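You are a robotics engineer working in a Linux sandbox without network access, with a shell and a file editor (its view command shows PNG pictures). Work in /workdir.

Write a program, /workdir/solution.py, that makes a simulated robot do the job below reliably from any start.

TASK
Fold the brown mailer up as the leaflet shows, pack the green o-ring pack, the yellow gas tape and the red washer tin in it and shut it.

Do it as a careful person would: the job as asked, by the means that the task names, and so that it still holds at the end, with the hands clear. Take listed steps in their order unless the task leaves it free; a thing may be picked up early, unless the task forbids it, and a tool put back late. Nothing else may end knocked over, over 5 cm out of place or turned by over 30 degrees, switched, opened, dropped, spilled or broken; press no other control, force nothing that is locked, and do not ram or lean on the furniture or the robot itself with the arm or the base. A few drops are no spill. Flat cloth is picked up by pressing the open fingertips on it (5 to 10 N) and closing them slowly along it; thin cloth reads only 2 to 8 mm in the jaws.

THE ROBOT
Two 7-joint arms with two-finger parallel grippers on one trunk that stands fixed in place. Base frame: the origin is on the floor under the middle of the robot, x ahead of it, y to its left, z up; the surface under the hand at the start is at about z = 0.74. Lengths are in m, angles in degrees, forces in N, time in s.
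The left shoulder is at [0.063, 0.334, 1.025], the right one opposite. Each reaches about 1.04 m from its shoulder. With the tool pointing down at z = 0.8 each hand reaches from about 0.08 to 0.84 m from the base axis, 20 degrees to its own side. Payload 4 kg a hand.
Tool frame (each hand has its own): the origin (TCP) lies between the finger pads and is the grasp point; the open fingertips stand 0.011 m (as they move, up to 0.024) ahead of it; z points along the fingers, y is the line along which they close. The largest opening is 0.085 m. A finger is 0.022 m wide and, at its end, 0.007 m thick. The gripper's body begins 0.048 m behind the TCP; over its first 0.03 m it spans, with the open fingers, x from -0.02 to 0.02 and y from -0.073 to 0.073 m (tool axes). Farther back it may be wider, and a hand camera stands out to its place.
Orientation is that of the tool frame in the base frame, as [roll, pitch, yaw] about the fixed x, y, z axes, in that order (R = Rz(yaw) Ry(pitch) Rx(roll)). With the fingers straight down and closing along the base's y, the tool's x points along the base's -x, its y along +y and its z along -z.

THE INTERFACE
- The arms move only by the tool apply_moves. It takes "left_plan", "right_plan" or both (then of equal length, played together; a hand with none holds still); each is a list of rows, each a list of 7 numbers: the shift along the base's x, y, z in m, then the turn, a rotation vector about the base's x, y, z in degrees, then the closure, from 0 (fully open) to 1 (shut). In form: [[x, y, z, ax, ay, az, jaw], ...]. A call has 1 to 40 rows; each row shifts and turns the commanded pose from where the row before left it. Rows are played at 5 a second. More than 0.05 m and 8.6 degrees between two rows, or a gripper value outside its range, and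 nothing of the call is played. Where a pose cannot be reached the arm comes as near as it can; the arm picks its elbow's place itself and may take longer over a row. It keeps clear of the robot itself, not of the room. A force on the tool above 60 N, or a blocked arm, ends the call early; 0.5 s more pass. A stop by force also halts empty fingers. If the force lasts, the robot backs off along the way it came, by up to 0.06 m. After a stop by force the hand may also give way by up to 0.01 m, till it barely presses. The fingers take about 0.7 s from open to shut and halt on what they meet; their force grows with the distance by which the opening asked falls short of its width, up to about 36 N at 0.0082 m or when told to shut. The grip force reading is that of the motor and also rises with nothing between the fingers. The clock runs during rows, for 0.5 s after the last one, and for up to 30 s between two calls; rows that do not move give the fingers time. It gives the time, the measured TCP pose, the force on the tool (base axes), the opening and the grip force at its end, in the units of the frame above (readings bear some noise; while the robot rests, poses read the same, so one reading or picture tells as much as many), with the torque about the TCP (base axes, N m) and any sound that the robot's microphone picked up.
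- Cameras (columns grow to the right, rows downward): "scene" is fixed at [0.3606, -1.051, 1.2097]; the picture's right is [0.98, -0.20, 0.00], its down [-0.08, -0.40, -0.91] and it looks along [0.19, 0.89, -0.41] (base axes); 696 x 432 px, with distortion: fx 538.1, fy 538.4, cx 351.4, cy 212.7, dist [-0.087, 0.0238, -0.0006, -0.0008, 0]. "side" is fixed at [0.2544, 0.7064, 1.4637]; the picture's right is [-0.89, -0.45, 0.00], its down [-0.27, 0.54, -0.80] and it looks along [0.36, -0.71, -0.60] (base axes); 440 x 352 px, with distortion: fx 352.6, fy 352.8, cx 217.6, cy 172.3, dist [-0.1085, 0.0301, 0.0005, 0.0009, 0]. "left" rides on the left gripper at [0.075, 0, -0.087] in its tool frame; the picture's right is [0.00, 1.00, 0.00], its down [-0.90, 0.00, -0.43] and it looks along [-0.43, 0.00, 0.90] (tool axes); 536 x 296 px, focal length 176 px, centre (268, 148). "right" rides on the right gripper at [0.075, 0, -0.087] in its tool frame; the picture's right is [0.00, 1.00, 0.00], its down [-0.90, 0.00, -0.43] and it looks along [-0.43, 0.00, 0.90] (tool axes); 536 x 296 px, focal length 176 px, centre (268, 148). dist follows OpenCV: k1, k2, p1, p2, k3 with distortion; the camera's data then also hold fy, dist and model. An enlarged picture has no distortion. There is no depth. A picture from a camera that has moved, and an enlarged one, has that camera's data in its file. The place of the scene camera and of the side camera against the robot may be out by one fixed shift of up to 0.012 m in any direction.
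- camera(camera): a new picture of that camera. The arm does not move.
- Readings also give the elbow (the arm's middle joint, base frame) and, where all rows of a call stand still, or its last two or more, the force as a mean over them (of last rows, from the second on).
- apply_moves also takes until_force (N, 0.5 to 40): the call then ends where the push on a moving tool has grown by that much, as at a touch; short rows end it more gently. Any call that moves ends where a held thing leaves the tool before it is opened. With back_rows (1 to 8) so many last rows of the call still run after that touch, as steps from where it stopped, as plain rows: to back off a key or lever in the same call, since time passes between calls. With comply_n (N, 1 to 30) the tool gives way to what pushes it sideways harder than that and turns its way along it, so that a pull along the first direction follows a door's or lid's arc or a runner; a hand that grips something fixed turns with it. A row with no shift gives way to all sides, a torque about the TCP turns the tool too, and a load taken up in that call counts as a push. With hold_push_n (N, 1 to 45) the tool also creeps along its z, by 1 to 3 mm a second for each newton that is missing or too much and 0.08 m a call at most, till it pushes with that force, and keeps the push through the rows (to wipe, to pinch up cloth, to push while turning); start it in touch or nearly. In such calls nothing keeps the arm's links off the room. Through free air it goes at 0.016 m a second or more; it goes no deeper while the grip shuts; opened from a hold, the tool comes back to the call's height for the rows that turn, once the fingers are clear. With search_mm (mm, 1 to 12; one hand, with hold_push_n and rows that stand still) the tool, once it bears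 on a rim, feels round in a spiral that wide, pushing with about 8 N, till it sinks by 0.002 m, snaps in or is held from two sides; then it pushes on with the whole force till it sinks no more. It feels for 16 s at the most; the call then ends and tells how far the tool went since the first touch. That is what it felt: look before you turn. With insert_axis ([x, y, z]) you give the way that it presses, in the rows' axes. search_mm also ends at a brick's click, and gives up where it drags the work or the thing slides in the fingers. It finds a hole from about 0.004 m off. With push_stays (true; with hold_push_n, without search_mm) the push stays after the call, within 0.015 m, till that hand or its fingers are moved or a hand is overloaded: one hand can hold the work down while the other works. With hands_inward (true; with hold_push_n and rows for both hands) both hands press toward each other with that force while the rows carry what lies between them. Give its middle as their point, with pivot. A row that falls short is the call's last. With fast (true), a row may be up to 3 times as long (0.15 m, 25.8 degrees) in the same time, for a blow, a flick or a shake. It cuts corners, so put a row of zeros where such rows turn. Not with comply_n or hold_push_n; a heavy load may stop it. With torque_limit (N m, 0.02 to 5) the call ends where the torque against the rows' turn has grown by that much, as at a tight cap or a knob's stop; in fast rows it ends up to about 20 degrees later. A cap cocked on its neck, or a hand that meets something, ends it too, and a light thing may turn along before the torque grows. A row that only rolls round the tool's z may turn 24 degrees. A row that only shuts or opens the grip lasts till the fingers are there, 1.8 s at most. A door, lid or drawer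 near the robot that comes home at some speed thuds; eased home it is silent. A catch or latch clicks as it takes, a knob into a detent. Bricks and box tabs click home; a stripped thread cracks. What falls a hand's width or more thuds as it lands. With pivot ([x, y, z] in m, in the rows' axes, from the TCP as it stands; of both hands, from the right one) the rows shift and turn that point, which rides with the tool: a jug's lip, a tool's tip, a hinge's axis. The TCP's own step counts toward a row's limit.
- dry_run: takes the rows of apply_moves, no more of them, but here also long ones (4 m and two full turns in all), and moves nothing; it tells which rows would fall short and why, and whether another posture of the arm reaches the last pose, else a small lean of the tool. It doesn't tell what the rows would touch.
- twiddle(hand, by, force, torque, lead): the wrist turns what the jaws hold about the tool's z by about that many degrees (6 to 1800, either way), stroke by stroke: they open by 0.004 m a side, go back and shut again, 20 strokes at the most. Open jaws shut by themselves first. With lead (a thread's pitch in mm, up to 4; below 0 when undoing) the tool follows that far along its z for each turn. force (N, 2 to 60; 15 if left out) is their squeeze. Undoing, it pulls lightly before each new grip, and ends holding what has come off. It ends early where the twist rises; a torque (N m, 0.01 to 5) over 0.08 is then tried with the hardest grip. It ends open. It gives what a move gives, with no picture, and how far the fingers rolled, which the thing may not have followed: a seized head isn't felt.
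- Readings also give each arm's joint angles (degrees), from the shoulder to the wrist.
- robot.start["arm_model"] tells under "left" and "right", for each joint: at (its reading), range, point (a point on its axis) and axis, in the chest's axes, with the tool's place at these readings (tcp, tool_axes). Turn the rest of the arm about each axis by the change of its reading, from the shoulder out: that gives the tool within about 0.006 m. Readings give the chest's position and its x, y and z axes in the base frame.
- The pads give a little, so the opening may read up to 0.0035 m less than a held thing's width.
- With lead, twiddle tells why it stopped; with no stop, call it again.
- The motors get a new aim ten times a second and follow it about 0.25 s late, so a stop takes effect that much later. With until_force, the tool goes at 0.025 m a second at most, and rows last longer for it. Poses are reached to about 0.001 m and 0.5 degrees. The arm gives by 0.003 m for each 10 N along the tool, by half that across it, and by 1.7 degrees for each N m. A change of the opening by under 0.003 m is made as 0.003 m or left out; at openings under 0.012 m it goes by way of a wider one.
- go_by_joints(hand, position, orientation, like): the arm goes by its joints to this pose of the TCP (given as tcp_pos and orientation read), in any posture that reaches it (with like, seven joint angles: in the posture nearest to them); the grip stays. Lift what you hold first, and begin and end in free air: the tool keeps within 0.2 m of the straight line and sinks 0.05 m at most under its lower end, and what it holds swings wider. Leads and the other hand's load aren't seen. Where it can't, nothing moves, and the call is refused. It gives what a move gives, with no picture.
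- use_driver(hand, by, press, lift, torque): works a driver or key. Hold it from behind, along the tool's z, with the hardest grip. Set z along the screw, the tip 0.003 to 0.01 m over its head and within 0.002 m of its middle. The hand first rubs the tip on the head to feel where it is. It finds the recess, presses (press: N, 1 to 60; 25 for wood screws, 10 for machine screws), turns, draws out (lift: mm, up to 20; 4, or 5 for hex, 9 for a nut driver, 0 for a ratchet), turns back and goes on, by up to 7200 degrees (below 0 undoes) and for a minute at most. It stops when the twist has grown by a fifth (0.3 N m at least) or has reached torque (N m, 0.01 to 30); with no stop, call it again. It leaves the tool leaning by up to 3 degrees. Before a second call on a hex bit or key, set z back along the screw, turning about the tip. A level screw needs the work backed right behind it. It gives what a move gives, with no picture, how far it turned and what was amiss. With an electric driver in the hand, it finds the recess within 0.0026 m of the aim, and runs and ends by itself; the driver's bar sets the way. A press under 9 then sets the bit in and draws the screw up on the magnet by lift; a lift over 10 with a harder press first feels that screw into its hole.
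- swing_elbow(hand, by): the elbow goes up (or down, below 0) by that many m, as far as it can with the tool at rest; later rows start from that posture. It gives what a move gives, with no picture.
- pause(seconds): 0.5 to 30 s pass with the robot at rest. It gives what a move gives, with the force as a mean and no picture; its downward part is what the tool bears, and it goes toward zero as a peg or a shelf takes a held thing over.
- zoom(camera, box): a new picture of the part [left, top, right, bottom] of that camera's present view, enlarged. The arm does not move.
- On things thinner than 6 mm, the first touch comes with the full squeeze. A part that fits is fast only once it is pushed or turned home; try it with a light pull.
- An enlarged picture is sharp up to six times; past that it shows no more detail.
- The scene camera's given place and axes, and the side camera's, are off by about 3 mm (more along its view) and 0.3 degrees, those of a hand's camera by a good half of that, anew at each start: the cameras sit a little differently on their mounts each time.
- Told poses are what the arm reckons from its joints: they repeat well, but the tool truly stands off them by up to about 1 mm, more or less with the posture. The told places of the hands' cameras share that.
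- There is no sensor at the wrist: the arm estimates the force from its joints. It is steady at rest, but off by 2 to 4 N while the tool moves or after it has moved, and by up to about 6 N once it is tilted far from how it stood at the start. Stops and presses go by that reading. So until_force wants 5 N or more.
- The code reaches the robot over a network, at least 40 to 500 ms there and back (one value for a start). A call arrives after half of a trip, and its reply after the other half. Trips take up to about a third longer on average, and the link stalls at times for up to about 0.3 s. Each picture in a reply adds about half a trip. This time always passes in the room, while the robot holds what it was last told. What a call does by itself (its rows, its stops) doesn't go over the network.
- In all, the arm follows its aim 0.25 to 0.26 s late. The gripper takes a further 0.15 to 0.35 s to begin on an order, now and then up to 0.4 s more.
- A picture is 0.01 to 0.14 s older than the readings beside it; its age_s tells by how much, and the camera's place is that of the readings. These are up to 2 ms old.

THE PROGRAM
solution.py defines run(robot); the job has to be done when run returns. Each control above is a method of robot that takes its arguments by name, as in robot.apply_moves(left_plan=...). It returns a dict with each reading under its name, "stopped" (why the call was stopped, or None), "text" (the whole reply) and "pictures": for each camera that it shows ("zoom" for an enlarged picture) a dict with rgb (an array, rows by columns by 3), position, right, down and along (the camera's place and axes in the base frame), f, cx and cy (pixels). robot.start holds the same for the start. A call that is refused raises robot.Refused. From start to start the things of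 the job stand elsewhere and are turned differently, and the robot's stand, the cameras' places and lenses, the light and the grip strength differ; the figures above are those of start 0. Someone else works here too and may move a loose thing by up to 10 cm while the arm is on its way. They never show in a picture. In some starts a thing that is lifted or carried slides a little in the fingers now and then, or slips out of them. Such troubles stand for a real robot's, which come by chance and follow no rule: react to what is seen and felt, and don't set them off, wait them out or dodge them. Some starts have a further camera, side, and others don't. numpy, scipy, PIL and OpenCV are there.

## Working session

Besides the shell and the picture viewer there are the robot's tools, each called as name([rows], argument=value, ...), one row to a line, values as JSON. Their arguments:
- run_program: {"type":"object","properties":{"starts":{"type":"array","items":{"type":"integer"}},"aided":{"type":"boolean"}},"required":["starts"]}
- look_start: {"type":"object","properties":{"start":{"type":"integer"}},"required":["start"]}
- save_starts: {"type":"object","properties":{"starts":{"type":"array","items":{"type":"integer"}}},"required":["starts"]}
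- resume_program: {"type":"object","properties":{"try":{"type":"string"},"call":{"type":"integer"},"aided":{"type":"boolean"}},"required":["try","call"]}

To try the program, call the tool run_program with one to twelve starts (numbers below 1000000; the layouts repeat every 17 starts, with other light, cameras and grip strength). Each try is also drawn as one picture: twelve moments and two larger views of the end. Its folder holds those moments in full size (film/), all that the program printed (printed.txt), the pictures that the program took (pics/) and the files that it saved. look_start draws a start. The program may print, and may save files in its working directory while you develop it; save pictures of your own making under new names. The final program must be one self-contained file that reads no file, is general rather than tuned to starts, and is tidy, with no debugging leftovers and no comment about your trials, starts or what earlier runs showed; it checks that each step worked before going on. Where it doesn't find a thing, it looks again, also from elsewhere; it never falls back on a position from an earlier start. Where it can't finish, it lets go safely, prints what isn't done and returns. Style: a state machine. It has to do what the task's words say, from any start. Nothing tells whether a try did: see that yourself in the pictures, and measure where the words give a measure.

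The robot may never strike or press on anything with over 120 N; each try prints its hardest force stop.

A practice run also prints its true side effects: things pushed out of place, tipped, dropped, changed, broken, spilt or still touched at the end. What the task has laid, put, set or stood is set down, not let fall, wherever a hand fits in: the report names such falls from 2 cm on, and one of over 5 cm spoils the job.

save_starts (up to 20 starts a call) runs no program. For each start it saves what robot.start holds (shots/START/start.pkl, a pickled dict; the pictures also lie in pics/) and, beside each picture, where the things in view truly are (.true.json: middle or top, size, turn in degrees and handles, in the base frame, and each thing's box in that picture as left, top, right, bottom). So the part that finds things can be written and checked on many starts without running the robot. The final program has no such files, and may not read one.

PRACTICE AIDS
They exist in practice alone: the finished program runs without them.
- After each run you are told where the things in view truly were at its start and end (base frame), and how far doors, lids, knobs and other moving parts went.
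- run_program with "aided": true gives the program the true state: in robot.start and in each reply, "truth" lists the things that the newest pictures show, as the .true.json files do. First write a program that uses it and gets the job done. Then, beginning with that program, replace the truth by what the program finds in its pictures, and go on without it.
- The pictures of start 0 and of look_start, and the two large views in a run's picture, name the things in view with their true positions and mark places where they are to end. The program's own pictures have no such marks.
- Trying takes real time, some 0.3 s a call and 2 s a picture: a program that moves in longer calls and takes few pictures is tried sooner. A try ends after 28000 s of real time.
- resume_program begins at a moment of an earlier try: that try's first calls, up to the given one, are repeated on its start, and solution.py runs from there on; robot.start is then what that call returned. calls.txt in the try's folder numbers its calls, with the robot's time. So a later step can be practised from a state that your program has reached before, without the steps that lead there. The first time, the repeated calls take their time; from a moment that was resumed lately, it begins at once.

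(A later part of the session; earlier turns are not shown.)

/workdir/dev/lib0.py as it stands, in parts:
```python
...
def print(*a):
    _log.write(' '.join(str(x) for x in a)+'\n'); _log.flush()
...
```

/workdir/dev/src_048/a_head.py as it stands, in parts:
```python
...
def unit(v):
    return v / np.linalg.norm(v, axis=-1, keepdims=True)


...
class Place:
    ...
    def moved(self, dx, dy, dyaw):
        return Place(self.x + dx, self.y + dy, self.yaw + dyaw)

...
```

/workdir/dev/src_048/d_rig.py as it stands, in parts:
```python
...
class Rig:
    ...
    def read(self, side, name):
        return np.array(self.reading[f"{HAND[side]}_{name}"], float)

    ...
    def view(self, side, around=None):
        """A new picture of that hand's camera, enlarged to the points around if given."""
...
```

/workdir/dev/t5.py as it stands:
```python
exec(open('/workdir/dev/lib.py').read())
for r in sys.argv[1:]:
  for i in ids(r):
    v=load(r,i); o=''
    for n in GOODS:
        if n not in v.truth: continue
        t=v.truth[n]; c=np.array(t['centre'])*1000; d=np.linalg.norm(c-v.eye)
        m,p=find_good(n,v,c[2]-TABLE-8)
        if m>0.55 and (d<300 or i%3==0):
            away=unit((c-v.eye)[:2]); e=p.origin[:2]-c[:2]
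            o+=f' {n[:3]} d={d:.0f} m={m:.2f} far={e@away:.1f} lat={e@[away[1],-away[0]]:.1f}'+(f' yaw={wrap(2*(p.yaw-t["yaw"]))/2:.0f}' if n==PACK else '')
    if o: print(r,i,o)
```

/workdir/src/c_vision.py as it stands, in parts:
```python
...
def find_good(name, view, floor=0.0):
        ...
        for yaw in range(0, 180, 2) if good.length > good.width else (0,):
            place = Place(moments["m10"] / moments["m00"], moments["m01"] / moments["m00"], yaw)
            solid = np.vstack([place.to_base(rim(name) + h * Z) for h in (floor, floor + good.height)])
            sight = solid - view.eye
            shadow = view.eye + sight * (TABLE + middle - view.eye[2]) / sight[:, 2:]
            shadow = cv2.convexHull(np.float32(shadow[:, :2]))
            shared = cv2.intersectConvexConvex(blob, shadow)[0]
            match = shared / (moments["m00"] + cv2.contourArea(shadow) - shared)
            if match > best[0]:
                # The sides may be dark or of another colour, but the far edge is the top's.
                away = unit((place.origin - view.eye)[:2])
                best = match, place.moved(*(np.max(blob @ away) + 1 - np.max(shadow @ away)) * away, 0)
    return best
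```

```bash
cd /workdir; for r in 044 045 046 048; do echo == $r; cat runs/$r*/log.txt | cut -c1-200 | head -70; done
```

```text
== 044
#5 survey -> make_room t=2 at=[ 32. -61. 1.] err=[-2.1 -0.2 0.1]
gre@701,-290 e=[-1.6 -1. ] yel@576,-409 e=[ 3. -2.1] red@624,302 e=[-0.4 -0.6]
#11 green o-ring pack 0.87 err=[-2. -0.2 0.1]
#13 green o-ring pack 0.85 err=[-2. -0.2 0.1]
#16 gripped R lag=[-0.7 0.8 0.5] F=[0 1 2] g=68.8 err=[-2. -0.2 0.1]
#17 carried R lag=[-0.1 0.1 -0.6] F=[ 1 -1 -1] g=68.8 err=[-2. -0.2 0.1]
#18 carried R lag=[-0.3 -0.6 -1.1] F=[ 1 -1 0] g=68.8 err=[-2. -0.2 0.1]
#19 carried R lag=[-0.3 -0.3 -0.5] F=[ 1 -1 -1] g=68.8 err=[-2. -0.2 0.1]
#21 set down R lag=[0. 0. 0.] F=[ 1 -2 1] g=77.5 err=[-2. -0.2 0.1]
#27 make_room -> survey t=41 at=[ 32. -61. 1.] err=[-1.8 -0.2 -0. ]
#30 survey -> make_room t=43 at=[ 32. -62. 1.] err=[-1.9 -0.9 0.2]
gre@692,-389 e=[-1.7 -0.6] yel@576,-409 e=[ 3.4 -2.3] red@623,303 e=[-0.6 -0.4]
#35 red washer tin 0.92
#37 red washer tin 0.90
#40 gripped L lag=[-0.1 0.5 1.2] F=[0 0 2] g=47.2
#41 carried L lag=[-0. -0.1 0.7] F=[-1 1 0] g=47.2
#42 carried L lag=[0. 0.1 0.4] F=[-1 1 0] g=47.2
#43 carried L lag=[ 0.1 -0.4 0.5] F=[-1 2 0] g=47.2
#45 set down L lag=[ 0.1 -0. 0. ] F=[0 1 1] g=55.2
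#50 make_room -> survey t=77 at=[ 32. -62. 1.] err=[-1.6 -1. 0.1]
#53 survey -> make_room t=79 at=[ 32. -61. 1.] err=[-1.9 0.2 0.1]
gre@692,-389 e=[-2.1 -0.7] yel@576,-409 e=[ 3.2 -2.1] red@652,340 e=[-0.7 -0.2]
#57 drag err=[-4.2 5.2 0.3]
#57 make_room -> survey t=92 at=[0. 0. 0.] err=[-4.2 5.2 0.3]
#60 survey -> make_room t=95 at=[ 3. -5. -1.] err=[-1.3 -0.3 -0.4]
gre@692,-388 e=[-1.9 0.2] yel@576,-409 e=[ 3. -2.] red@653,341 e=[-0.3 0.6]
#60 make_room -> calibrate t=95 at=[ 3. -5. -1.] err=[-1.3 -0.3 -0.4]
#74 calibrate -> lift_ears t=130 at=[ 4. -4. -1.] err=[-0.2 1. -0.3]
#81 look 0.71 at=[ 4. -4. -1.] err=[-0.4 1.2 -0.3]
#83 hold L lag=[0. 0. 0.] F=[-4 -6 25] g=85.6
#88 preload 0.5 R lag=[ 5.7 0.3 -0.2] F=[ 7 -3 1] g=85.6
#89 lifted R lag=[ 0.9 -0.4 -0.9] F=[ 3 -2 -3] g=85.3 rbe=78
#96 preload 0.7 R lag=[ 5.7 0.3 -0.5] F=[ 9 -2 2] g=85.6 err=[-2.1 1.2 -0.1] rbe=38
#97 lifted R lag=[-0.5 0.3 -0.3] F=[ 2 -2 -1] g=85.3 err=[-2.2 0.9 0.1] rfe=79
Traceback (most recent call last): File "solution.py", line 1414, in run state=job.step(state) if hasattr(job,'step') else state() ~~~~~^^ File "solution.py", line 1133, in lift_ears self.look() ~~~~~
#5 survey -> make_room t=3 at=[ 35. 23. -156.] err=[-0.2 -3.1 -0.2]
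gre@665,-267 e=[-2.8 -0.7] yel@434,-293 e=[2.6 0.4] red@574,334 e=[ 1. -0.8]
#11 green o-ring pack 0.89 err=[-0.3 -2.7 -0.2]
#13 green o-ring pack 0.87 err=[-0.3 -2.7 -0.2]
#16 gripped R lag=[-0.4 0.4 1.2] F=[0 0 1] g=43.3 err=[-0.3 -2.7 -0.2]
#17 carried R lag=[-0.3 0.3 0.9] F=[0 0 0] g=43.3 err=[-0.3 -2.7 -0.2]
#18 carried R lag=[-0.3 0.4 0.3] F=[1 1 0] g=43.3 err=[-0.3 -2.7 -0.2]
#19 carried R lag=[-0.4 0.1 0.9] F=[0 1 0] g=43.3 err=[-0.3 -2.7 -0.2]
#21 set down R lag=[0. 0.1 0.2] F=[0 0 1] g=51.3 err=[-0.3 -2.7 -0.2]
#28 make_room -> survey t=70 at=[ 35. 23. -156.] err=[-0.2 -3.1 -0.2]
#31 survey -> make_room t=72 at=[ 35. 23. -156.] err=[-0.1 -2.9 -0.1]
gre@675,-361 e=[-3.5 -0.5] yel@434,-293 e=[ 2.7 -0.3] red@574,334 e=[ 1.4 -0.7]
#36 yellow gas tape 0.87 err=[-0.2 -2.6 -0.1]
#38 yellow gas tape 0.86 err=[-0.2 -2.6 -0.1]
#41 gripped R lag=[ 0. -0.1 1.3] F=[-1 -1 1] g=52.1 err=[-0.2 -2.6 -0.1]
#42 carried R lag=[0.2 0.4 1.1] F=[0 0 0] g=52.1 err=[-0.2 -2.6 -0.1]
#43 carried R lag=[0.2 0.2 0.7] F=[ 0 -1 1] g=52.1 err=[-0.2 -2.7 -0.1]
#44 carried R lag=[-0.7 -0.2 0.4] F=[ 0 -1 1] g=52.1 err=[-0.2 -2.7 -0.1]
#46 set down R lag=[0.1 0.1 0. ] F=[0 0 2] g=58.9 err=[-0.2 -2.7 -0.1]
#51 make_room -> survey t=105 at=[ 35. 23. -156.] err=[-0.1 -2.9 -0.1]
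#54 survey -> make_room t=108 at=[ 34. 26. -156.] err=[-1.1 -0.2 -0.1]
gre@675,-361 e=[-3.7 -0.4] yel@439,-426 e=[ 2.6 -2.1] red@574,334 e=[ 0.9 -0.6]
#60 red washer tin 0.91
#62 red washer tin 0.88
#65 gripped L lag=[-0.6 0.1 0.5] F=[0 0 0] g=47.5
#66 carried L lag=[-0.7 0.6 0.5] F=[0 0 0] g=47.5
#67 carried L lag=[-0.9 0.1 0.4] F=[-2 1 0] g=47.5
#68 carried L lag=[-0.9 0.1 0. ] F=[0 1 0] g=47.5
#70 set down L lag=[0. 0. 0.] F=[-1 1 1] g=55.1
#76 make_room -> survey t=175 at=[ 34. 26. -156.] err=[-1.1 -0.2 -0.1]
#79 survey -> make_room t=177 at=[ 35. 23. -156.] err=[-0.1 -3.2 -0.2]
gre@676,-362 e=[-3.2 -0.5] yel@438,-426 e=[ 2.4 -2.2] red@657,341 e=[ 2. -0.5]
#83 drag err=[-4. -5.1 0.1]
#87 drag err=[ -1. -10. 9.9]
#91 drag err=[ 5. -8.8 35.9]
== 045
#83 look 0.72 at=[ 4. -4. -1.] err=[-0.5 1.4 -0.3]
#85 hold L lag=[0. 0. 0.] F=[-5 -6 26] g=85.6
#90 preload 0.4 R lag=[ 5.5 0.1 -0.2] F=[ 6 -2 2] g=85.3
#91 lifted R lag=[ 0.9 -1. -0.9] F=[ 1 1 -1] g=85.3 rbe=78
#98 preload 0.5 R lag=[ 5.6 0.5 -0.2] F=[ 9 -1 2] g=85.6 err=[-2.3 1.2 -0.2] rbe=37
#99 lifted R lag=[ 0.7 0.1 -0. ] F=[ 3 -2 0] g=85.3 err=[-2.3 0.7 0.1] rfe=78
#109 look 0.67 at=[ 6. -4. -1.] err=[-0.3 0.9 -0.1] rfe=36/38 rbe=36/37
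#109 lift_ears -> lift_ears t=221 at=[ 6. -4. -1.] err=[-0.3 0.9 -0.1]
#109 lift_ears -> raise_walls t=221 at=[ 6. -4. -1.] err=[-0.3 0.9 -0.1]
#114 pinched R lag=[ 1.5 -2.4 0.9] F=[2 0 0] g=2.7
#119 over 165 R lag=[-0.2 -0.7 4.4] F=[0 1 4] g=3.2 err=[12.7 -0.2 -2. ] bw=157 rbe=-63 lbe=-58
#127 look 0.74 at=[-1. -4. -2.] err=[-0.5 0.5 -0. ] bw=90/? lid=-3/? rbe=-10/-10 lbe=-32/?
#127 raise_walls -> raise_walls t=268 at=[-1. -4. -2.] err=[-0.5 0.5 -0. ]
#130 apply_moves ['right hand out of reach, approached as far as the arm can: row 4 (row 4: joint 4 at its end (1 is at the shoulder); short by 0.007 m and 0.0 degrees)']
Traceback (most recent call last): File "solution.py", line 1411, in run state=job.step(state) if hasattr(job,'step') else state() ~~~~~^^ File "solution.py", line 1156, in raise_walls rig.move(RIGHT,
== 046
#134 pinched R lag=[ 0.3 -0.4 -0.1] F=[2 0 1] g=2.7 bw=89 rfe=36 rbe=-10
#139 over 165 R lag=[-0.4 0.8 2.9] F=[ 0 -3 6] g=3.2 err=[-7. 0.3 1. ] fw=158 bw=82 rfe=-65 ro=3 lfe=-62
#147 look 0.73 at=[-0. -4. 0.] err=[-0.3 -0. 0.1] fw=90/? lid=-13/? rfe=-13/-12 lfe=-28/-29
#147 raise_walls -> raise_walls t=322 at=[-0. -4. 0.] err=[-0.3 -0. 0.1]
#147 raise_walls -> fold_ears t=322 at=[-0. -4. 0.] err=[-0.3 -0. 0.1]
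#150 look 0.83 at=[-1. -7. -0.] err=[-0.7 -3. -0.1] lid=-5/0!
#152 hold L lag=[0. 0. 0.] F=[-4 -5 20] g=85.6 err=[-0.7 -3. -0.1]
#156 behind R lag=[-0.1 0.1 -0.1] F=[ 2 -1 -1] g=0.0 err=[-0.7 -3. -0.1]
#157 swept R lag=[ 0.7 1. -0.1] F=[ 2 -1 0] g=0.0 err=[ 0.9 -6.8 4.1] fw=83 rfe=151
#159 behind R lag=[0.2 0.4 0.2] F=[ 3 -1 0] g=0.0 err=[ 0.9 -6.8 4.1] rfe=79
#160 swept R lag=[ 1.5 0.3 -0.5] F=[ 4 -1 0] g=0.0 err=[-0.5 -6.4 3.6] bw=78 rbe=172 rw=-2
#163 apply_moves ['stopped in row 3 (left hand): the held thing left the tool; the commanded pose is now the measured one']
#171 look 0.78 at=[-1. -0. -4.] err=[-0.4 0.5 -0. ] fw=82/? bw=80/? rfe=77/79 rbe=87/89
#171 fold_ears -> fold_ears t=400 at=[-1. -0. -4.] err=[-0.4 0.5 -0. ]
#174 look 0.80 at=[-0. 0. -4.] err=[ 0. 0.8 -0.1] lid=-5/0! rfe=73/79! lfe=-32/-29 lbe=-30/-27
#176 hold R lag=[0. 0. 0.] F=[ 4 -5 20] g=85.6
#180 behind L lag=[-2.2 -0.3 0.5] F=[-6 -1 3] g=0.0 fw=89
#181 swept L lag=[-0. 0.6 -0.2] F=[ 1 2 -1] g=0.0 err=[ 0.6 4. -2.7] fw=81 lfe=159
#183 behind L lag=[-0.1 0.2 0.3] F=[-1 2 0] g=0.0 err=[ 0.6 4. -2.7] lfe=84 lbe=-25
#184 swept L lag=[-0.1 0.2 0.4] F=[-1 1 -1] g=0.0 err=[ 0.6 3.8 -2.7] bw=75 lbe=171
#187 apply_moves ['stopped in row 3 (right hand): the held thing left the tool; the commanded pose is now the measured one']
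#195 look 0.80 at=[-2. -6. -1.] err=[-0.6 -1.8 -0.1] fw=82/? bw=78/? lfe=85/84 lbe=88/?
#195 fold_ears -> fold_ears t=478 at=[-2. -6. -1.] err=[-0.6 -1.8 -0.1]
#195 fold_ears -> straighten_walls t=478 at=[-2. -6. -1.] err=[-0.6 -1.8 -0.1]
#198 look 0.82 at=[-2. -6. -1.] err=[-0.8 -1.8 -0.2] lid=-5/-0!
#200 hold L lag=[0. 0. 0.] F=[-4 -4 21] g=85.6
#204 nudged R lag=[ 0.5 -1. -0.4] F=[ 2 -4 -1] g=0.0 err=[-2.6 -1.2 -0.5] fw=92
#211 nudged R lag=[1.1 3.7 0.6] F=[ 2 6 -1] g=0.0 fw=90 bw=92
#221 look 0.81 at=[-2. -8. -2.] err=[-0.6 -3. -0.1] fw=90/? bw=92/?
#221 straighten_walls -> straighten_walls t=551 at=[-2. -8. -2.] err=[-0.6 -3. -0.1]
#221 straighten_walls -> roll_sides t=551 at=[-2. -8. -2.] err=[-0.6 -3. -0.1]
#225 look 0.85 at=[-2. -8. -2.] err=[-0.9 -2.3 -0.2] lid=-5/-0!
#227 hold L lag=[0. 0. 0.] F=[-4 -4 21] g=0.0 fw=87
#231 preload 0.5 R lag=[ 3.5 0.6 -0.2] F=[ 8 -2 -1] g=85.3
#232 lifted R lag=[ 0.1 0.1 -0.2] F=[ 2 -1 -1] g=85.3 ro=24 rt=20 ri=20
#233 free R lag=[-0.2 -0.1 -0.2] F=[ 2 -1 -1] g=85.3 ro=5 rt=6 ri=8
#234 raised R lag=[1.8 0.6 0.4] F=[ 3 1 -1] g=85.3 fw=83 ro=90 rt=28 ri=20
#236 over R lag=[0.3 0.3 0.4] F=[1 0 3] g=0.0 rfe=90 rt=55
#238 level R lag=[ 0.3 -0.3 0.8] F=[ 1 -1 3] g=52.0 ro=88 rt=88 ri=23
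#239 down R lag=[-0.3 -0.5 0.3] F=[-3 0 1] g=42.3 rfe=89 rt=91 ri=44
#240 low R lag=[ 0.1 -0.1 0.4] F=[ 0 -1 4] g=38.8 ri=67
#241 apply_moves ['stopped in row 6 (right hand): the held thing left the tool; the commanded pose is now the measured one']
#243 shut R lag=[ 0.7 0.1 -0.1] F=[3 0 1] g=9.2 rt=77 ri=103
#246 apply_moves ['heard: click, click']
#247 palm R lag=[ 0.4 0.6 10.2] F=[ 5 -8 20] g=9.2 fw=87 rt=91 ri=90
#258 look 0.81 at=[ -2. -10. -3.] err=[-0.9 -2.3 0.1] rfe=82/90! rbe=86/90 ro=90/90 rt=93/90 ri=5/90!
#258 roll_sides -> roll_sides t=650 at=[ -2. -10. -3.] err=[-0.9 -2.3 0.1]
#262 look 0.81 at=[ -2. -11. -3.] err=[-0.8 -3.6 0.1] lid=-5/-0! rfe=81/90! rbe=86/90 ri=6/90!
#264 hold R lag=[0. 0. 0.] F=[ 3 -8 22] g=0.0 err=[-0.8 -3.9 0.1]
#268 preload 0.9 L lag=[-8.2 1.6 -1. ] F=[-13 3 0] g=85.6 err=[-1.3 -3.4 0. ]
#269 lifted L lag=[0.2 1. 1.2] F=[-1 1 3] g=86.0 err=[-1.6 -2.5 -0.3] li=81
#270 free L lag=[ 0.5 0.2 -0.5] F=[0 2 0] g=85.3 err=[-1.7 -2.5 -0.3] li=38
#271 raised L lag=[-0.2 0.2 0.1] F=[-1 2 1] g=85.3 err=[-1.6 -2.4 -0.3] lt=7 li=57
#273 over L lag=[ 0.5 0.4 -0.4] F=[1 0 1] g=0.0 err=[-1.6 -2.6 -0.3] lfe=90 lo=90 lt=10 li=74
#275 level L lag=[ 0.1 0.4 -0.7] F=[0 2 2] g=52.0 err=[-1.6 -2.8 -0.3] lbe=90 li=104
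#276 down L lag=[ 0.2 0. -1. ] F=[1 2 2] g=43.2 err=[-1.6 -2.8 -0.3] lt=9 li=125
#277 low L lag=[-2.4 1. 1.2] F=[-5 1 6] g=39.2 err=[-1.6 -2.8 -0.3] lt=13 li=138
#279 shut L lag=[-3.3 0.2 -1.4] F=[-4 1 0] g=9.2 err=[-1.6 -3.1 -0.4] lt=58 li=122
#281 apply_moves ['stopped in row 4 (left hand): the held thing left the tool; the commanded pose is now the measured one']
#283 apply_moves ['stopped in row 5 (left hand): the held thing left the tool; the commanded pose is now the measured one']
#285 palm L lag=[-2.4 1.3 13.3] F=[-7 -4 30] g=10.4 err=[-8.3 -1.2 3.2] lt=59
#296 look 0.82 at=[ 6. -12. -6.] err=[-0.3 -2.8 0. ] rfe=76/90! ri=4/90! lo=43/51! lt=32/36 li=87/77!
#296 roll_sides -> roll_sides t=750 at=[ 6. -12. -6.] err=[-0.3 -2.8 0. ]
Traceback (most recent call last): File "solution.py", line 1411, in run state=job.step(state) if hasattr(job,'step') else state() ~~~~~^^ File "solution.py", line 1253, in roll_sides self.attempt(f"l
== 048
#227 look 0.82 at=[-0. -7. -3.] err=[-0.5 -2.3 -0.1]
#229 hold L lag=[0. 0. 0.] F=[-4 -6 22] g=0.0 err=[-0.7 -2.1 -0.2] fw=88 rbe=86
#233 preload 0.6 R lag=[ 3.6 1.1 -0.2] F=[ 5 -3 1] g=85.3
#234 lifted R lag=[0.3 0.8 0.1] F=[ 2 -1 -1] g=85.3 ro=50 rt=9 ri=8
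#239 look 0.81 at=[ 0. -8. -3.] err=[-0.8 -2.6 -0.2] ro=16/? ri=5/?
#243 raised R lag=[1.6 0. 1.4] F=[7 1 0] g=85.3 ro=90 rt=39 ri=11
#245 over R lag=[0. 0.5 0.3] F=[ 2 -1 1] g=0.0 rfe=90 rbe=90 rt=64
#247 level R lag=[0. 0.2 0.7] F=[ 1 -2 3] g=47.2 ro=87 rt=91 ri=32
#248 down R lag=[0.2 1. 0.5] F=[-2 -2 1] g=39.6 rt=98 ri=48
#249 low R lag=[-1.4 0.3 1.4] F=[-3 0 0] g=16.4 err=[-2.3 0.5 -0.4] rt=73 ri=100
#250 palm 5 R lag=[-1.7 1.3 8.8] F=[-3 -4 14] g=16.8 err=[-2.3 0.7 -0.4]
#251 shut R lag=[1.8 1.3 8.7] F=[ 0 -3 17] g=9.2 err=[-2.5 0.7 -0.3] rt=71 ri=109
#252 eased R lag=[1.9 1. 9. ] F=[ 0 -1 0] g=15.2 err=[-2.5 0.7 -0.3] rt=77 ri=103
#253 apply_moves ['heard: click, click']
#253 palm 2 R lag=[0.8 1.5 9.4] F=[-1 -1 18] g=15.2 err=[-2.5 0.7 -0.3] rt=87 ri=93
#254 shut R lag=[2. 1. 8.9] F=[ 1 -4 18] g=9.2 err=[-2.5 0.7 -0.3]
#255 eased R lag=[2.6 1.6 9.7] F=[1 0 0] g=15.2 err=[-2.3 0.9 -0. ]
#267 look 0.78 at=[ 1. -9. -4.] err=[-0.5 -2.8 -0.5] rfe=98/90! ro=89/90
#267 roll_sides -> roll_sides t=693 at=[ 1. -9. -4.] err=[-0.5 -2.8 -0.5]
#271 look 0.77 at=[ 1. -10. -4.] err=[-0.5 -3.4 -0.3]
#273 hold R lag=[0. 0. 0.] F=[ 4 -8 24] g=0.0 err=[-0.5 -3.1 -0.4]
#277 preload 0.6 L lag=[-8.2 0.8 -0.3] F=[-10 3 2] g=85.6 err=[-0.6 -3.2 -0.3]
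#278 lifted L lag=[-0.6 -0.3 -0. ] F=[0 2 0] g=85.3
#283 look 0.75 at=[ 1. -9. -3.] err=[-0.5 -2.8 -0. ] lo=4/? li=-4/?
#287 preload 0.9 L lag=[-5.4 1.2 -0.5] F=[-7 1 0] g=85.3
#288 lifted L lag=[0.1 0.6 0.1] F=[0 1 0] g=85.3
#294 look 0.80 at=[ 1. -10. -3.] err=[-0.4 -3.3 0.1] lo=3/? li=1/?
#298 preload 0.3 L lag=[-4.9 1.5 0. ] F=[-6 2 2] g=85.3 li=0
#299 lifted L lag=[-0.1 0.6 -0.4] F=[-1 1 -1] g=85.3 lo=49 lt=10 li=8
#304 look 0.80 at=[ 2. -10. -3.] err=[-0.7 -3.9 -0.1] lo=17/? li=-8/?
#308 raised L lag=[-1.9 1.3 0.4] F=[-4 1 2] g=85.3 lt=40 li=11
#310 over L lag=[-0.3 0.8 0.6] F=[-1 2 1] g=0.0 lfe=90 lo=90 lt=64
#312 level L lag=[-0.2 0.1 0. ] F=[2 0 2] g=46.7 lbe=89 lo=88 lt=94 li=29
#313 down L lag=[-0.4 0.2 0.3] F=[1 1 1] g=38.4 lt=98 li=49
#314 apply_moves ['stopped in row 13 (left hand): the held thing left the tool; the commanded pose is now the measured one']
#315 low L lag=[-0.3 -0.2 0. ] F=[1 2 1] g=14.9 err=[-2.1 -1. -0.5] lt=80 li=100
#316 apply_moves ['heard: click, click']
#316 palm 5 L lag=[ 0.4 -0.6 6.4] F=[ 5 1 17] g=14.9 err=[-2.1 -1. -0.5] lt=86 li=93
#317 shut L lag=[-1.9 -0.7 6.3] F=[ 5 3 16] g=9.2 err=[-2.1 -1. -0.5]
#318 eased L lag=[-2.2 -0.8 6.7] F=[2 1 0] g=15.2
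#330 look 0.85 at=[ 2. -7. -3.] err=[-0.7 -1.9 -0.2] lfe=100/90! lo=89/90 lt=97/87!
#330 roll_sides -> roll_sides t=869 at=[ 2. -7. -3.] err=[-0.7 -1.9 -0.2]
#330 roll_sides -> pack t=869 at=[ 2. -7. -3.] err=[-0.7 -1.9 -0.2]
#338 green o-ring pack 0.89
#340 green o-ring pack 0.87
#343 gripped R lag=[-0.1 0.4 0.9] F=[ 1 -3 3] g=68.8
#344 carried R lag=[0.2 0.2 0.2] F=[ 1 -2 -1] g=68.8
#345 carried R lag=[ 0.3 0.3 -0.2] F=[ 1 -2 1] g=68.8
#346 carried R lag=[0.3 1.1 0.5] F=[ 1 -2 0] g=68.8
#347 in hand 0.84 [ 0.7 -29.6 0. ] R lag=[0.3 1.1 0.5] F=[ 1 -2 0] g=68.8 true:gre[ 2. -29. 110.] yel[399. 61. 8.] red[-351. 102. 8.]
#348 carried R lag=[ 0.4 1.1 -0. ] F=[-1 -2 0] g=68.8
#349 carried R lag=[0.3 1.2 0.4] F=[ 1 -2 0] g=68.8
#351 set down R lag=[ 0.1 -0. 0. ] F=[-1 -2 1] g=77.5 true:gre[ 2. -22. 11.] yel[399. 61. 8.] red[-351. 102. 8.]
#353 in box 0.83 [ 0.7 -20.7 0. ] R lag=[-0. -0.4 0.7] F=[-1 -3 -1] g=77.5 true:gre[ 2. -22. 11.] yel[399. 61. 8.] red[-351. 102. 8.]
#359 look 0.86 at=[ 2. -7. -3.] err=[-0.7 -1.8 -0.4] lt=90/87
#359 pack -> pack t=911 at=[ 2. -7. -3.] err=[-0.7 -1.8 -0.4]
#368 yellow gas tape 0.86
#370 yellow gas tape 0.85
#373 gripped R lag=[ 0.2 0.3 -0.1] F=[-1 0 0] g=50.8
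#374 carried R lag=[ 0.1 0.1 -0.5] F=[ 0 -2 0] g=50.8
#375 carried R lag=[-0.2 -0.5 -0.6] F=[ 1 -2 0] g=50.8
#376 carried R lag=[ 0.3 -0. -0.9] F=[ 0 -2 0] g=50.8
#377 in hand 0.82 [ 20.9 -23.1 0. ] R lag=[ 0.3 -0. -0.9] F=[ 0 -2 0] g=50.8 true:gre[ 2. -22. 11.] yel[ 22. -26. 111.] red[-351. 102. 8.]
#378 carried R lag=[ 0.1 0.3 -0.7] F=[ 0 -2 0] g=50.8
#379 carried R lag=[-0.1 0.3 -0.5] F=[-1 -1 0] g=50.8
#381 set down R lag=[0. 0. 1.8] F=[ 1 -2 -1] g=59.2 true:gre[ 2. -22. 11.] yel[22. 26. 11.] red[-351. 102. 8.]
#383 in box 0.86 [20.5 31.3 0. ] R lag=[0.4 0. 0.3] F=[-1 -3 0] g=59.2 true:gre[ 2. -22. 11.] yel[22. 26. 11.] red[-351. 102. 8.]
#385 pushed R lag=[-0.3 0.7 0. ] F=[ 0 -2 -1] g=0.0 true:gre[ 2. -22. 11.] yel[47. 25. 11.] red[-351. 102. 8.]
#392 look 0.87 at=[ 2. -7. -3.] err=[-0.7 -1.9 -0.3] lt=90/87
#392 pack -> pack t=967 at=[ 2. -7. -3.] err=[-0.7 -1.9 -0.3]
```

```bash
cd /workdir; tail -32 runs/048*/log.txt | cut -c1-200; ls runs/048*; cat runs/048*/printed.txt | tail -5; python3 - <<'E'
import re
def sub(f,a,b,n=1):
    s=open(f).read(); assert s.count(a)==n,(a,s.count(a)); open(f,'w').write(s.replace(a,b))
f='src/c_vision.py'
sub(f,'''            if match > best[0]:
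                # The sides may be dark or of another colour, but the far edge is the top's.
                away = unit((place.origin - view.eye)[:2])
                best = match, place.moved(*(np.max(blob @ away) + 1 - np.max(shadow @ away)) * away, 0)
''','''            if good.length == good.width:
                # The rim may be dark or of another colour, but the far edge is the top's.
                away = unit((place.origin - view.eye)[:2])
                place = place.moved(*(np.max(blob @ away) + 2 - np.max(shadow @ away)) * away, 0)
            if match > best[0]:
                best = match, place
''')
E
python3 dev/t5.py 048 044 2>&1 | tail -30
```

```text
#392 pack -> pack t=967 at=[ 2. -7. -3.] err=[-0.7 -1.9 -0.3]
#401 red washer tin 0.89
#403 red washer tin 0.87
#406 gripped L lag=[-0.3 -0.4 -0.2] F=[0 1 1] g=46.7
#407 carried L lag=[-0.7 -0.2 0.2] F=[1 1 0] g=46.7
#408 carried L lag=[-0.4 -0.5 -0.1] F=[ 1 0 -1] g=46.7
#409 carried L lag=[-0.2 -0.9 -0.3] F=[1 1 0] g=46.7
#410 in hand 0.82 [-23.8 -20.1 0. ] L lag=[-0.2 -0.9 -0.3] F=[1 1 0] g=46.7 true:gre[ 2. -22. 11.] yel[47. 25. 11.] red[-21. -28. 111.]
#411 carried L lag=[-0.4 -0.5 0.2] F=[ 1 1 -1] g=46.7
#412 carried L lag=[ 0.2 -1.2 -0.6] F=[1 1 0] g=46.7
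#414 set down L lag=[-0.5 -1.1 -0. ] F=[1 1 1] g=54.8 true:gre[ 2. -22. 11.] yel[47. 25. 11.] red[-20. 25. 11.]
#416 in box 0.85 [-22.1 30.1 0. ] L lag=[-0.1 -0.5 -0.6] F=[1 1 1] g=54.8 true:gre[ 2. -22. 11.] yel[47. 25. 11.] red[-20. 25. 11.]
#423 look 0.87 at=[ 2. -7. -3.] err=[-0.7 -1.8 -0.3] lt=90/87
#423 pack -> pack t=1016 at=[ 2. -7. -3.] err=[-0.7 -1.8 -0.3]
#423 pack -> shut_lid t=1016 at=[ 2. -7. -3.] err=[-0.7 -1.8 -0.3]
#428 held R lag=[ 0. -0.6 0.1] F=[ 1 -1 0] g=2.7 err=[-0.6 -2.6 0. ]
#432 swept L lag=[ 0.9 -0.9 -0. ] F=[-2 1 1] g=85.3 err=[-1.6 -2.5 0.5] lw=151
#433 clamped L lag=[ 1.3 -0.2 -0.3] F=[1 0 0] g=8.0 err=[-1.6 -2.9 0.5] lw=172
#437 tuck flat R lag=[-0.7 -0.4 6.3] F=[ 1 -3 8] g=25.2 err=[-1.7 -0.8 -3.3] lid=2 tuck=145
#442 look 0.94 at=[ 7. -10. 1.] err=[-0.8 -2.7 0.2] lid=3/-0 tuck=79/82 lt=90/87
#446 swept R lag=[-0.4 -0.6 0.4] F=[ 1 -2 -1] g=85.3 err=[ 1.3 -7.2 3.3] rw=153
#447 clamped R lag=[-0.4 -0.5 0.2] F=[ 1 -1 -1] g=7.2 rw=172
#448 lowered R lag=[-0.3 -1.1 3.3] F=[ 3 -3 5] g=7.2 L lag=[ 1.1 -1.1 3. ] F=[-1 2 5] g=8.0 lid=52
#449 released R lag=[-0.9 -0.1 0.7] F=[0 1 0] g=28.8
#452 tucked R lag=[-0.8 -2.1 0.3] F=[ 0 -6 1] g=54.8 err=[-4.9 -2.2 -0.5] tuck=115 rw=101
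#453 apply_moves ['stopped in row 6 (right hand): the held thing left the tool; the commanded pose is now the measured one']
#454 released L lag=[-0.1 0.1 0.1] F=[0 1 0] g=28.8 err=[-10. -9.1 -3.5] tuck=111 lw=103
#455 22 R lag=[-1.6 1.2 2.8] F=[ 0 -1 3] g=52.8 err=[-13.3 -8.9 -2.2] lid=67 tuck=106
#456 eased R lag=[-1.8 1.2 3.1] F=[-2 2 1] g=85.3 err=[-11.1 -9.2 -1.5]
#458 pressed R lag=[-1.8 1.5 4.1] F=[ 1 -1 3] g=85.6 err=[-8.9 -9.2 -1.4] lid=91 tuck=88
#467 look 0.95 at=[16. -3. 2.] err=[-0.2 -2.2 0. ] lid=88/? rw=90/101! lt=90/87 lw=90/103!
#467 shut_lid -> END t=1154 at=[16. -3. 2.] err=[-0.2 -2.2 0. ] true:gre[ -1. -27. 11.] yel[47. 23. 11.] red[-24. 22. 11.]
c267.pkl
c330.pkl
c359.pkl
c392.pkl
c423.pkl
calls.txt
film
film.png
log.txt
pics
printed.txt
solution.py
v222.pkl
v223.pkl
v227.pkl
v239.pkl
v266.pkl
v267.pkl
v271.pkl
v283.pkl
v294.pkl
v304.pkl
v329.pkl
v330.pkl
v332.pkl
v333.pkl
v338.pkl
v340.pkl
v347.pkl
v353.pkl
v358.pkl
v359.pkl
v361.pkl
v362.pkl
v368.pkl
v370.pkl
v377.pkl
v383.pkl
v391.pkl
v392.pkl
v394.pkl
v395.pkl
v401.pkl
v403.pkl
v410.pkl
v416.pkl
v422.pkl
v423.pkl
v442.pkl
v466.pkl
v467.pkl
048 222  yel d=428 m=0.86 far=1.4 lat=0.8 red d=789 m=0.75 far=-7.6 lat=-0.1
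048 333  gre d=888 m=0.68 far=-0.3 lat=1.7 yaw=-31 yel d=856 m=0.64 far=1.2 lat=1.4 red d=587 m=0.86 far=-0.1 lat=-0.5
048 338  gre d=185 m=0.89 far=-0.9 lat=1.2 yaw=1 yel d=181 m=0.68 far=0.5 lat=-4.1
048 340  gre d=151 m=0.87 far=-0.9 lat=1.8 yaw=-1
048 347  gre d=125 m=0.86 far=-0.9 lat=0.4 yaw=0
048 353  gre d=223 m=0.83 far=0.5 lat=0.5 yaw=4
048 368  yel d=176 m=0.86 far=-0.0 lat=0.7
048 370  yel d=149 m=0.85 far=-1.7 lat=0.8
048 377  yel d=128 m=0.82 far=-4.0 lat=0.1
048 383  gre d=191 m=0.86 far=1.8 lat=0.8 yaw=2 yel d=210 m=0.86 far=1.5 lat=0.9
048 401  red d=179 m=0.89 far=0.9 lat=0.6
048 403  red d=149 m=0.87 far=1.2 lat=0.9
048 410  yel d=244 m=0.83 far=3.5 lat=1.1 red d=127 m=0.83 far=2.0 lat=-1.5
048 416  gre d=192 m=0.73 far=2.7 lat=-4.0 yaw=15 yel d=220 m=0.87 far=4.2 lat=1.3 red d=209 m=0.86 far=3.0 lat=0.3
048 423  gre d=492 m=0.67 far=7.1 lat=-4.8 yaw=17 yel d=537 m=0.80 far=5.6 lat=1.2 red d=497 m=0.87 far=4.4 lat=0.2
044 11  gre d=184 m=0.87 far=-1.2 lat=1.4 yaw=-1 yel d=220 m=0.79 far=-1.2 lat=-1.8
044 13  gre d=150 m=0.85 far=-1.5 lat=1.5 yaw=1 yel d=207 m=0.76 far=-7.6 lat=-1.1
044 30  gre d=888 m=0.68 far=1.5 lat=2.4 yaw=-31 yel d=857 m=0.65 far=2.6 lat=1.7 red d=566 m=0.90 far=-1.5 lat=0.4
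044 35  red d=191 m=0.92 far=1.2 lat=0.9
044 37  red d=155 m=0.90 far=1.8 lat=0.6
044 60  gre d=888 m=0.68 far=2.2 lat=2.6 yaw=-29 yel d=855 m=0.65 far=3.1 lat=1.4 red d=584 m=0.86 far=-2.1 lat=-0.7
```

```bash
cd /workdir; ls pics start0 start0/pics | head -40; cat dev/t5.py dev/off.py
```

```text
pics:

start0:
pics

start0/pics:
000_left.json
000_left.png
000_right.json
000_right.png
000_scene.json
000_scene.png
000_side.json
000_side.png
exec(open('/workdir/dev/lib.py').read())
for r in sys.argv[1:]:
  for i in ids(r):
    v=load(r,i); o=''
    for n in GOODS:
        if n not in v.truth: continue
        t=v.truth[n]; c=np.array(t['centre'])*1000; d=np.linalg.norm(c-v.eye)
        m,p=find_good(n,v,c[2]-TABLE-8)
        if m>0.55 and (d<300 or i%3==0):
            away=unit((c-v.eye)[:2]); e=p.origin[:2]-c[:2]
            o+=f' {n[:3]} d={d:.0f} m={m:.2f} far={e@away:.1f} lat={e@[away[1],-away[0]]:.1f}'+(f' yaw={wrap(2*(p.yaw-t["yaw"]))/2:.0f}' if n==PACK else '')
    if o: print(r,i,o)
import builtins,sys
src=''.join(open('/workdir/dev/'+f).read() for f in('lib0.py','kin.py','lib1.py','lib2.py','steps.py')).replace("_log=open('log.txt','w')","_log=sys.stdout")
exec(src)
class B: pass
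b=B(); b.arms={h:Arm(MODEL[h],A(0,0,1.0248)) for h in('left','right')}
F=Frame((0.49,0),-90)
def shape(gap):
    g=gap/2; z=reach(gap); P=[]
    for sx in(-1,1):
        for sy in(-1,1):
            P+=[(sx*11,sy*(g+7),z),(sx*13.5,sy*(g+32),z-51),(sx*9,sy*(62+7*gap/85),-64-23*gap/85)]
    P+=[(-55,y,zz) for y in(-22,22) for zz in(-56,-101)]+[(x,y,zz) for x in(60,100) for y in(-45,45) for zz in(-87,-120)]
    P+=[(45*np.cos(a),45*np.sin(a),zz) for a in np.arange(8)*np.pi/4 for zz in(-90,-150,-310)]
    return np.array(P)
def low(w):
    P=w[0]*1000+shape(85*(1-w[2]))@w[1].T; i=P[:,2].argmin(); return f'{P[i,2]-740:.1f}/{i}'
def track(s,wps,q=None,every=1,flip=False):
    arm=b.arms[HAND[s]]; q=arm.best(*wps[0][:2],flip)[0] if q is None else q
    for i,w in enumerate(wps):
        q,e,P=arm.ik(w[0],w[1],q,n=25)
        if i%every==0: print(i,q.round(0),round(e*1000,1),'elbow',P[3].round(2),'low',low(w))
```

```bash
cd /workdir; ls runs/00[1-5]*/*.png runs/00[1-5]*/pics 2>/dev/null | head -50; ls runs/048*/film
```

```text
runs/002_start2/film.png
runs/002_start2/leaf0.png
runs/002_start2/leaf1.png
runs/002_start2/leaf2.png
runs/002_start2/leaf3.png
runs/002_start2/leaf4.png
runs/002_start2/leaf5.png
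runs/003_start1/film.png
runs/003_start1/g0.png
runs/003_start1/g1.png
runs/003_start1/g2.png
runs/003_start1/g3.png
runs/003_start1/g4.png
runs/003_start1/top.png
runs/003_start1/z0.png
runs/003_start1/z1.png
runs/003_start1/z2.png
runs/003_start1/z3.png
runs/003_start1/z4.png
runs/003_start1/z5.png
runs/004_start1/film.png
runs/004_start1/g0.png
runs/004_start1/g1.png
runs/004_start1/g2.png
runs/004_start1/g3.png
runs/004_start1/g4.png
runs/004_start1/g5.png
runs/004_start1/z0.png
runs/004_start1/z1.png
runs/004_start1/z2.png
runs/004_start1/z3.png
runs/004_start1/z4.png
runs/004_start1/z5.png
runs/004_start1/z6.png
runs/004_start1/z7.png
runs/005_start1/film.png
runs/005_start1/s0.png
00_0s.png
01_37s.png
02_62s.png
03_100s.png
04_175s.png
05_246s.png
06_321s.png
07_480s.png
08_679s.png
09_893s.png
10_990s.png
11_1155s.png
```

View /workdir/runs/048_start1/film.png

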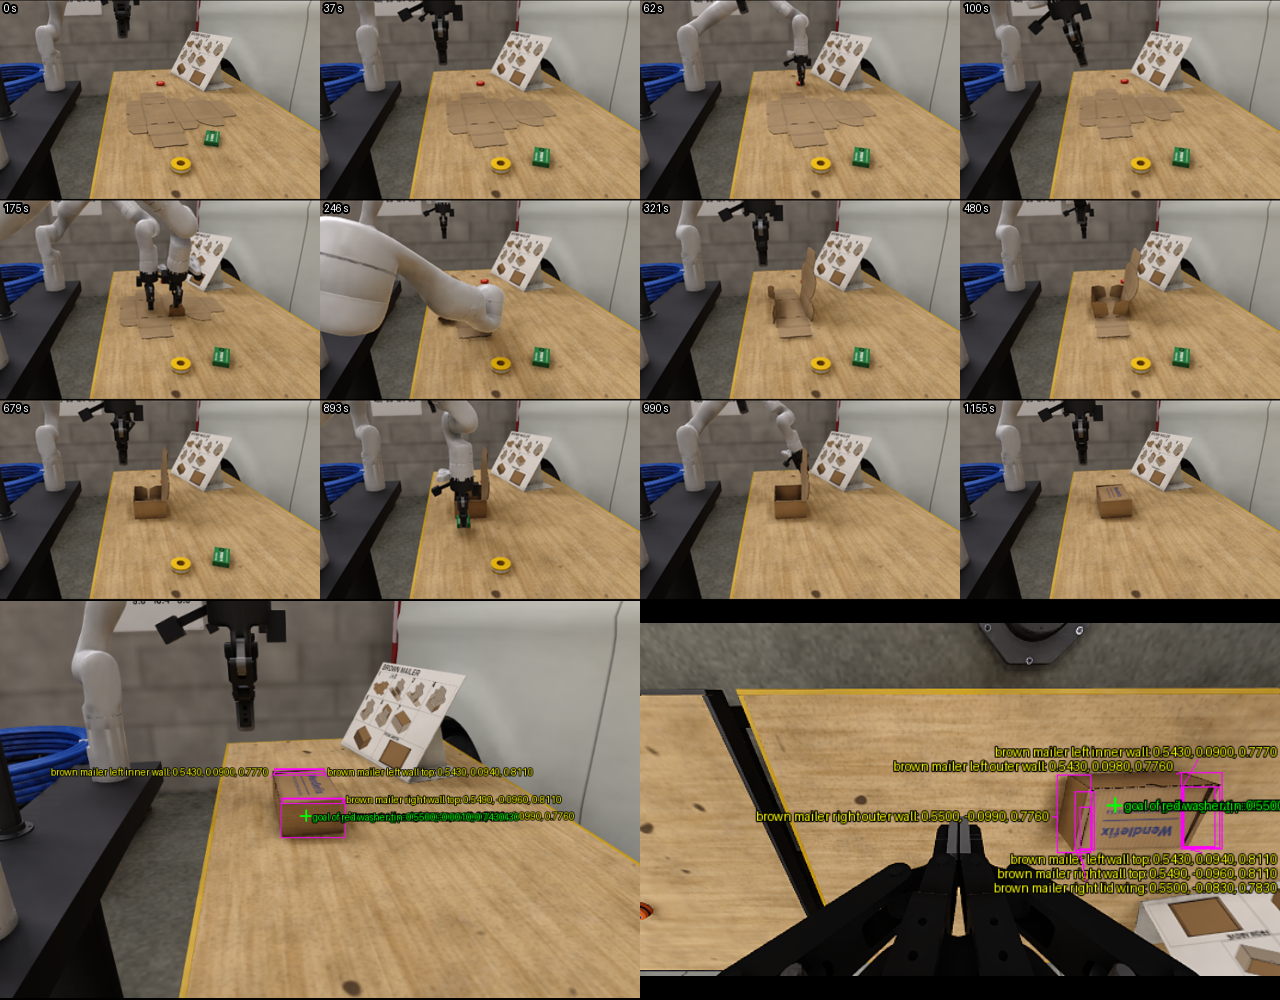

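```bash
cd /workdir; python3 -c "
from PIL import Image
for i in range(6): print(Image.open(f'runs/002_start2/leaf{i}.png').size)
im=[Image.open(f'runs/002_start2/leaf{i}.png') for i in (0,1)]
o=Image.new('RGB',(sum(i.width for i in im),max(i.height for i in im))); x=0
for i in im: o.paste(i,(x,0)); x+=i.width
o.save('/tmp/l.png')"
```

```text
(696, 434)
(696, 434)
(696, 434)
(696, 434)
(696, 434)
(696, 434)
```

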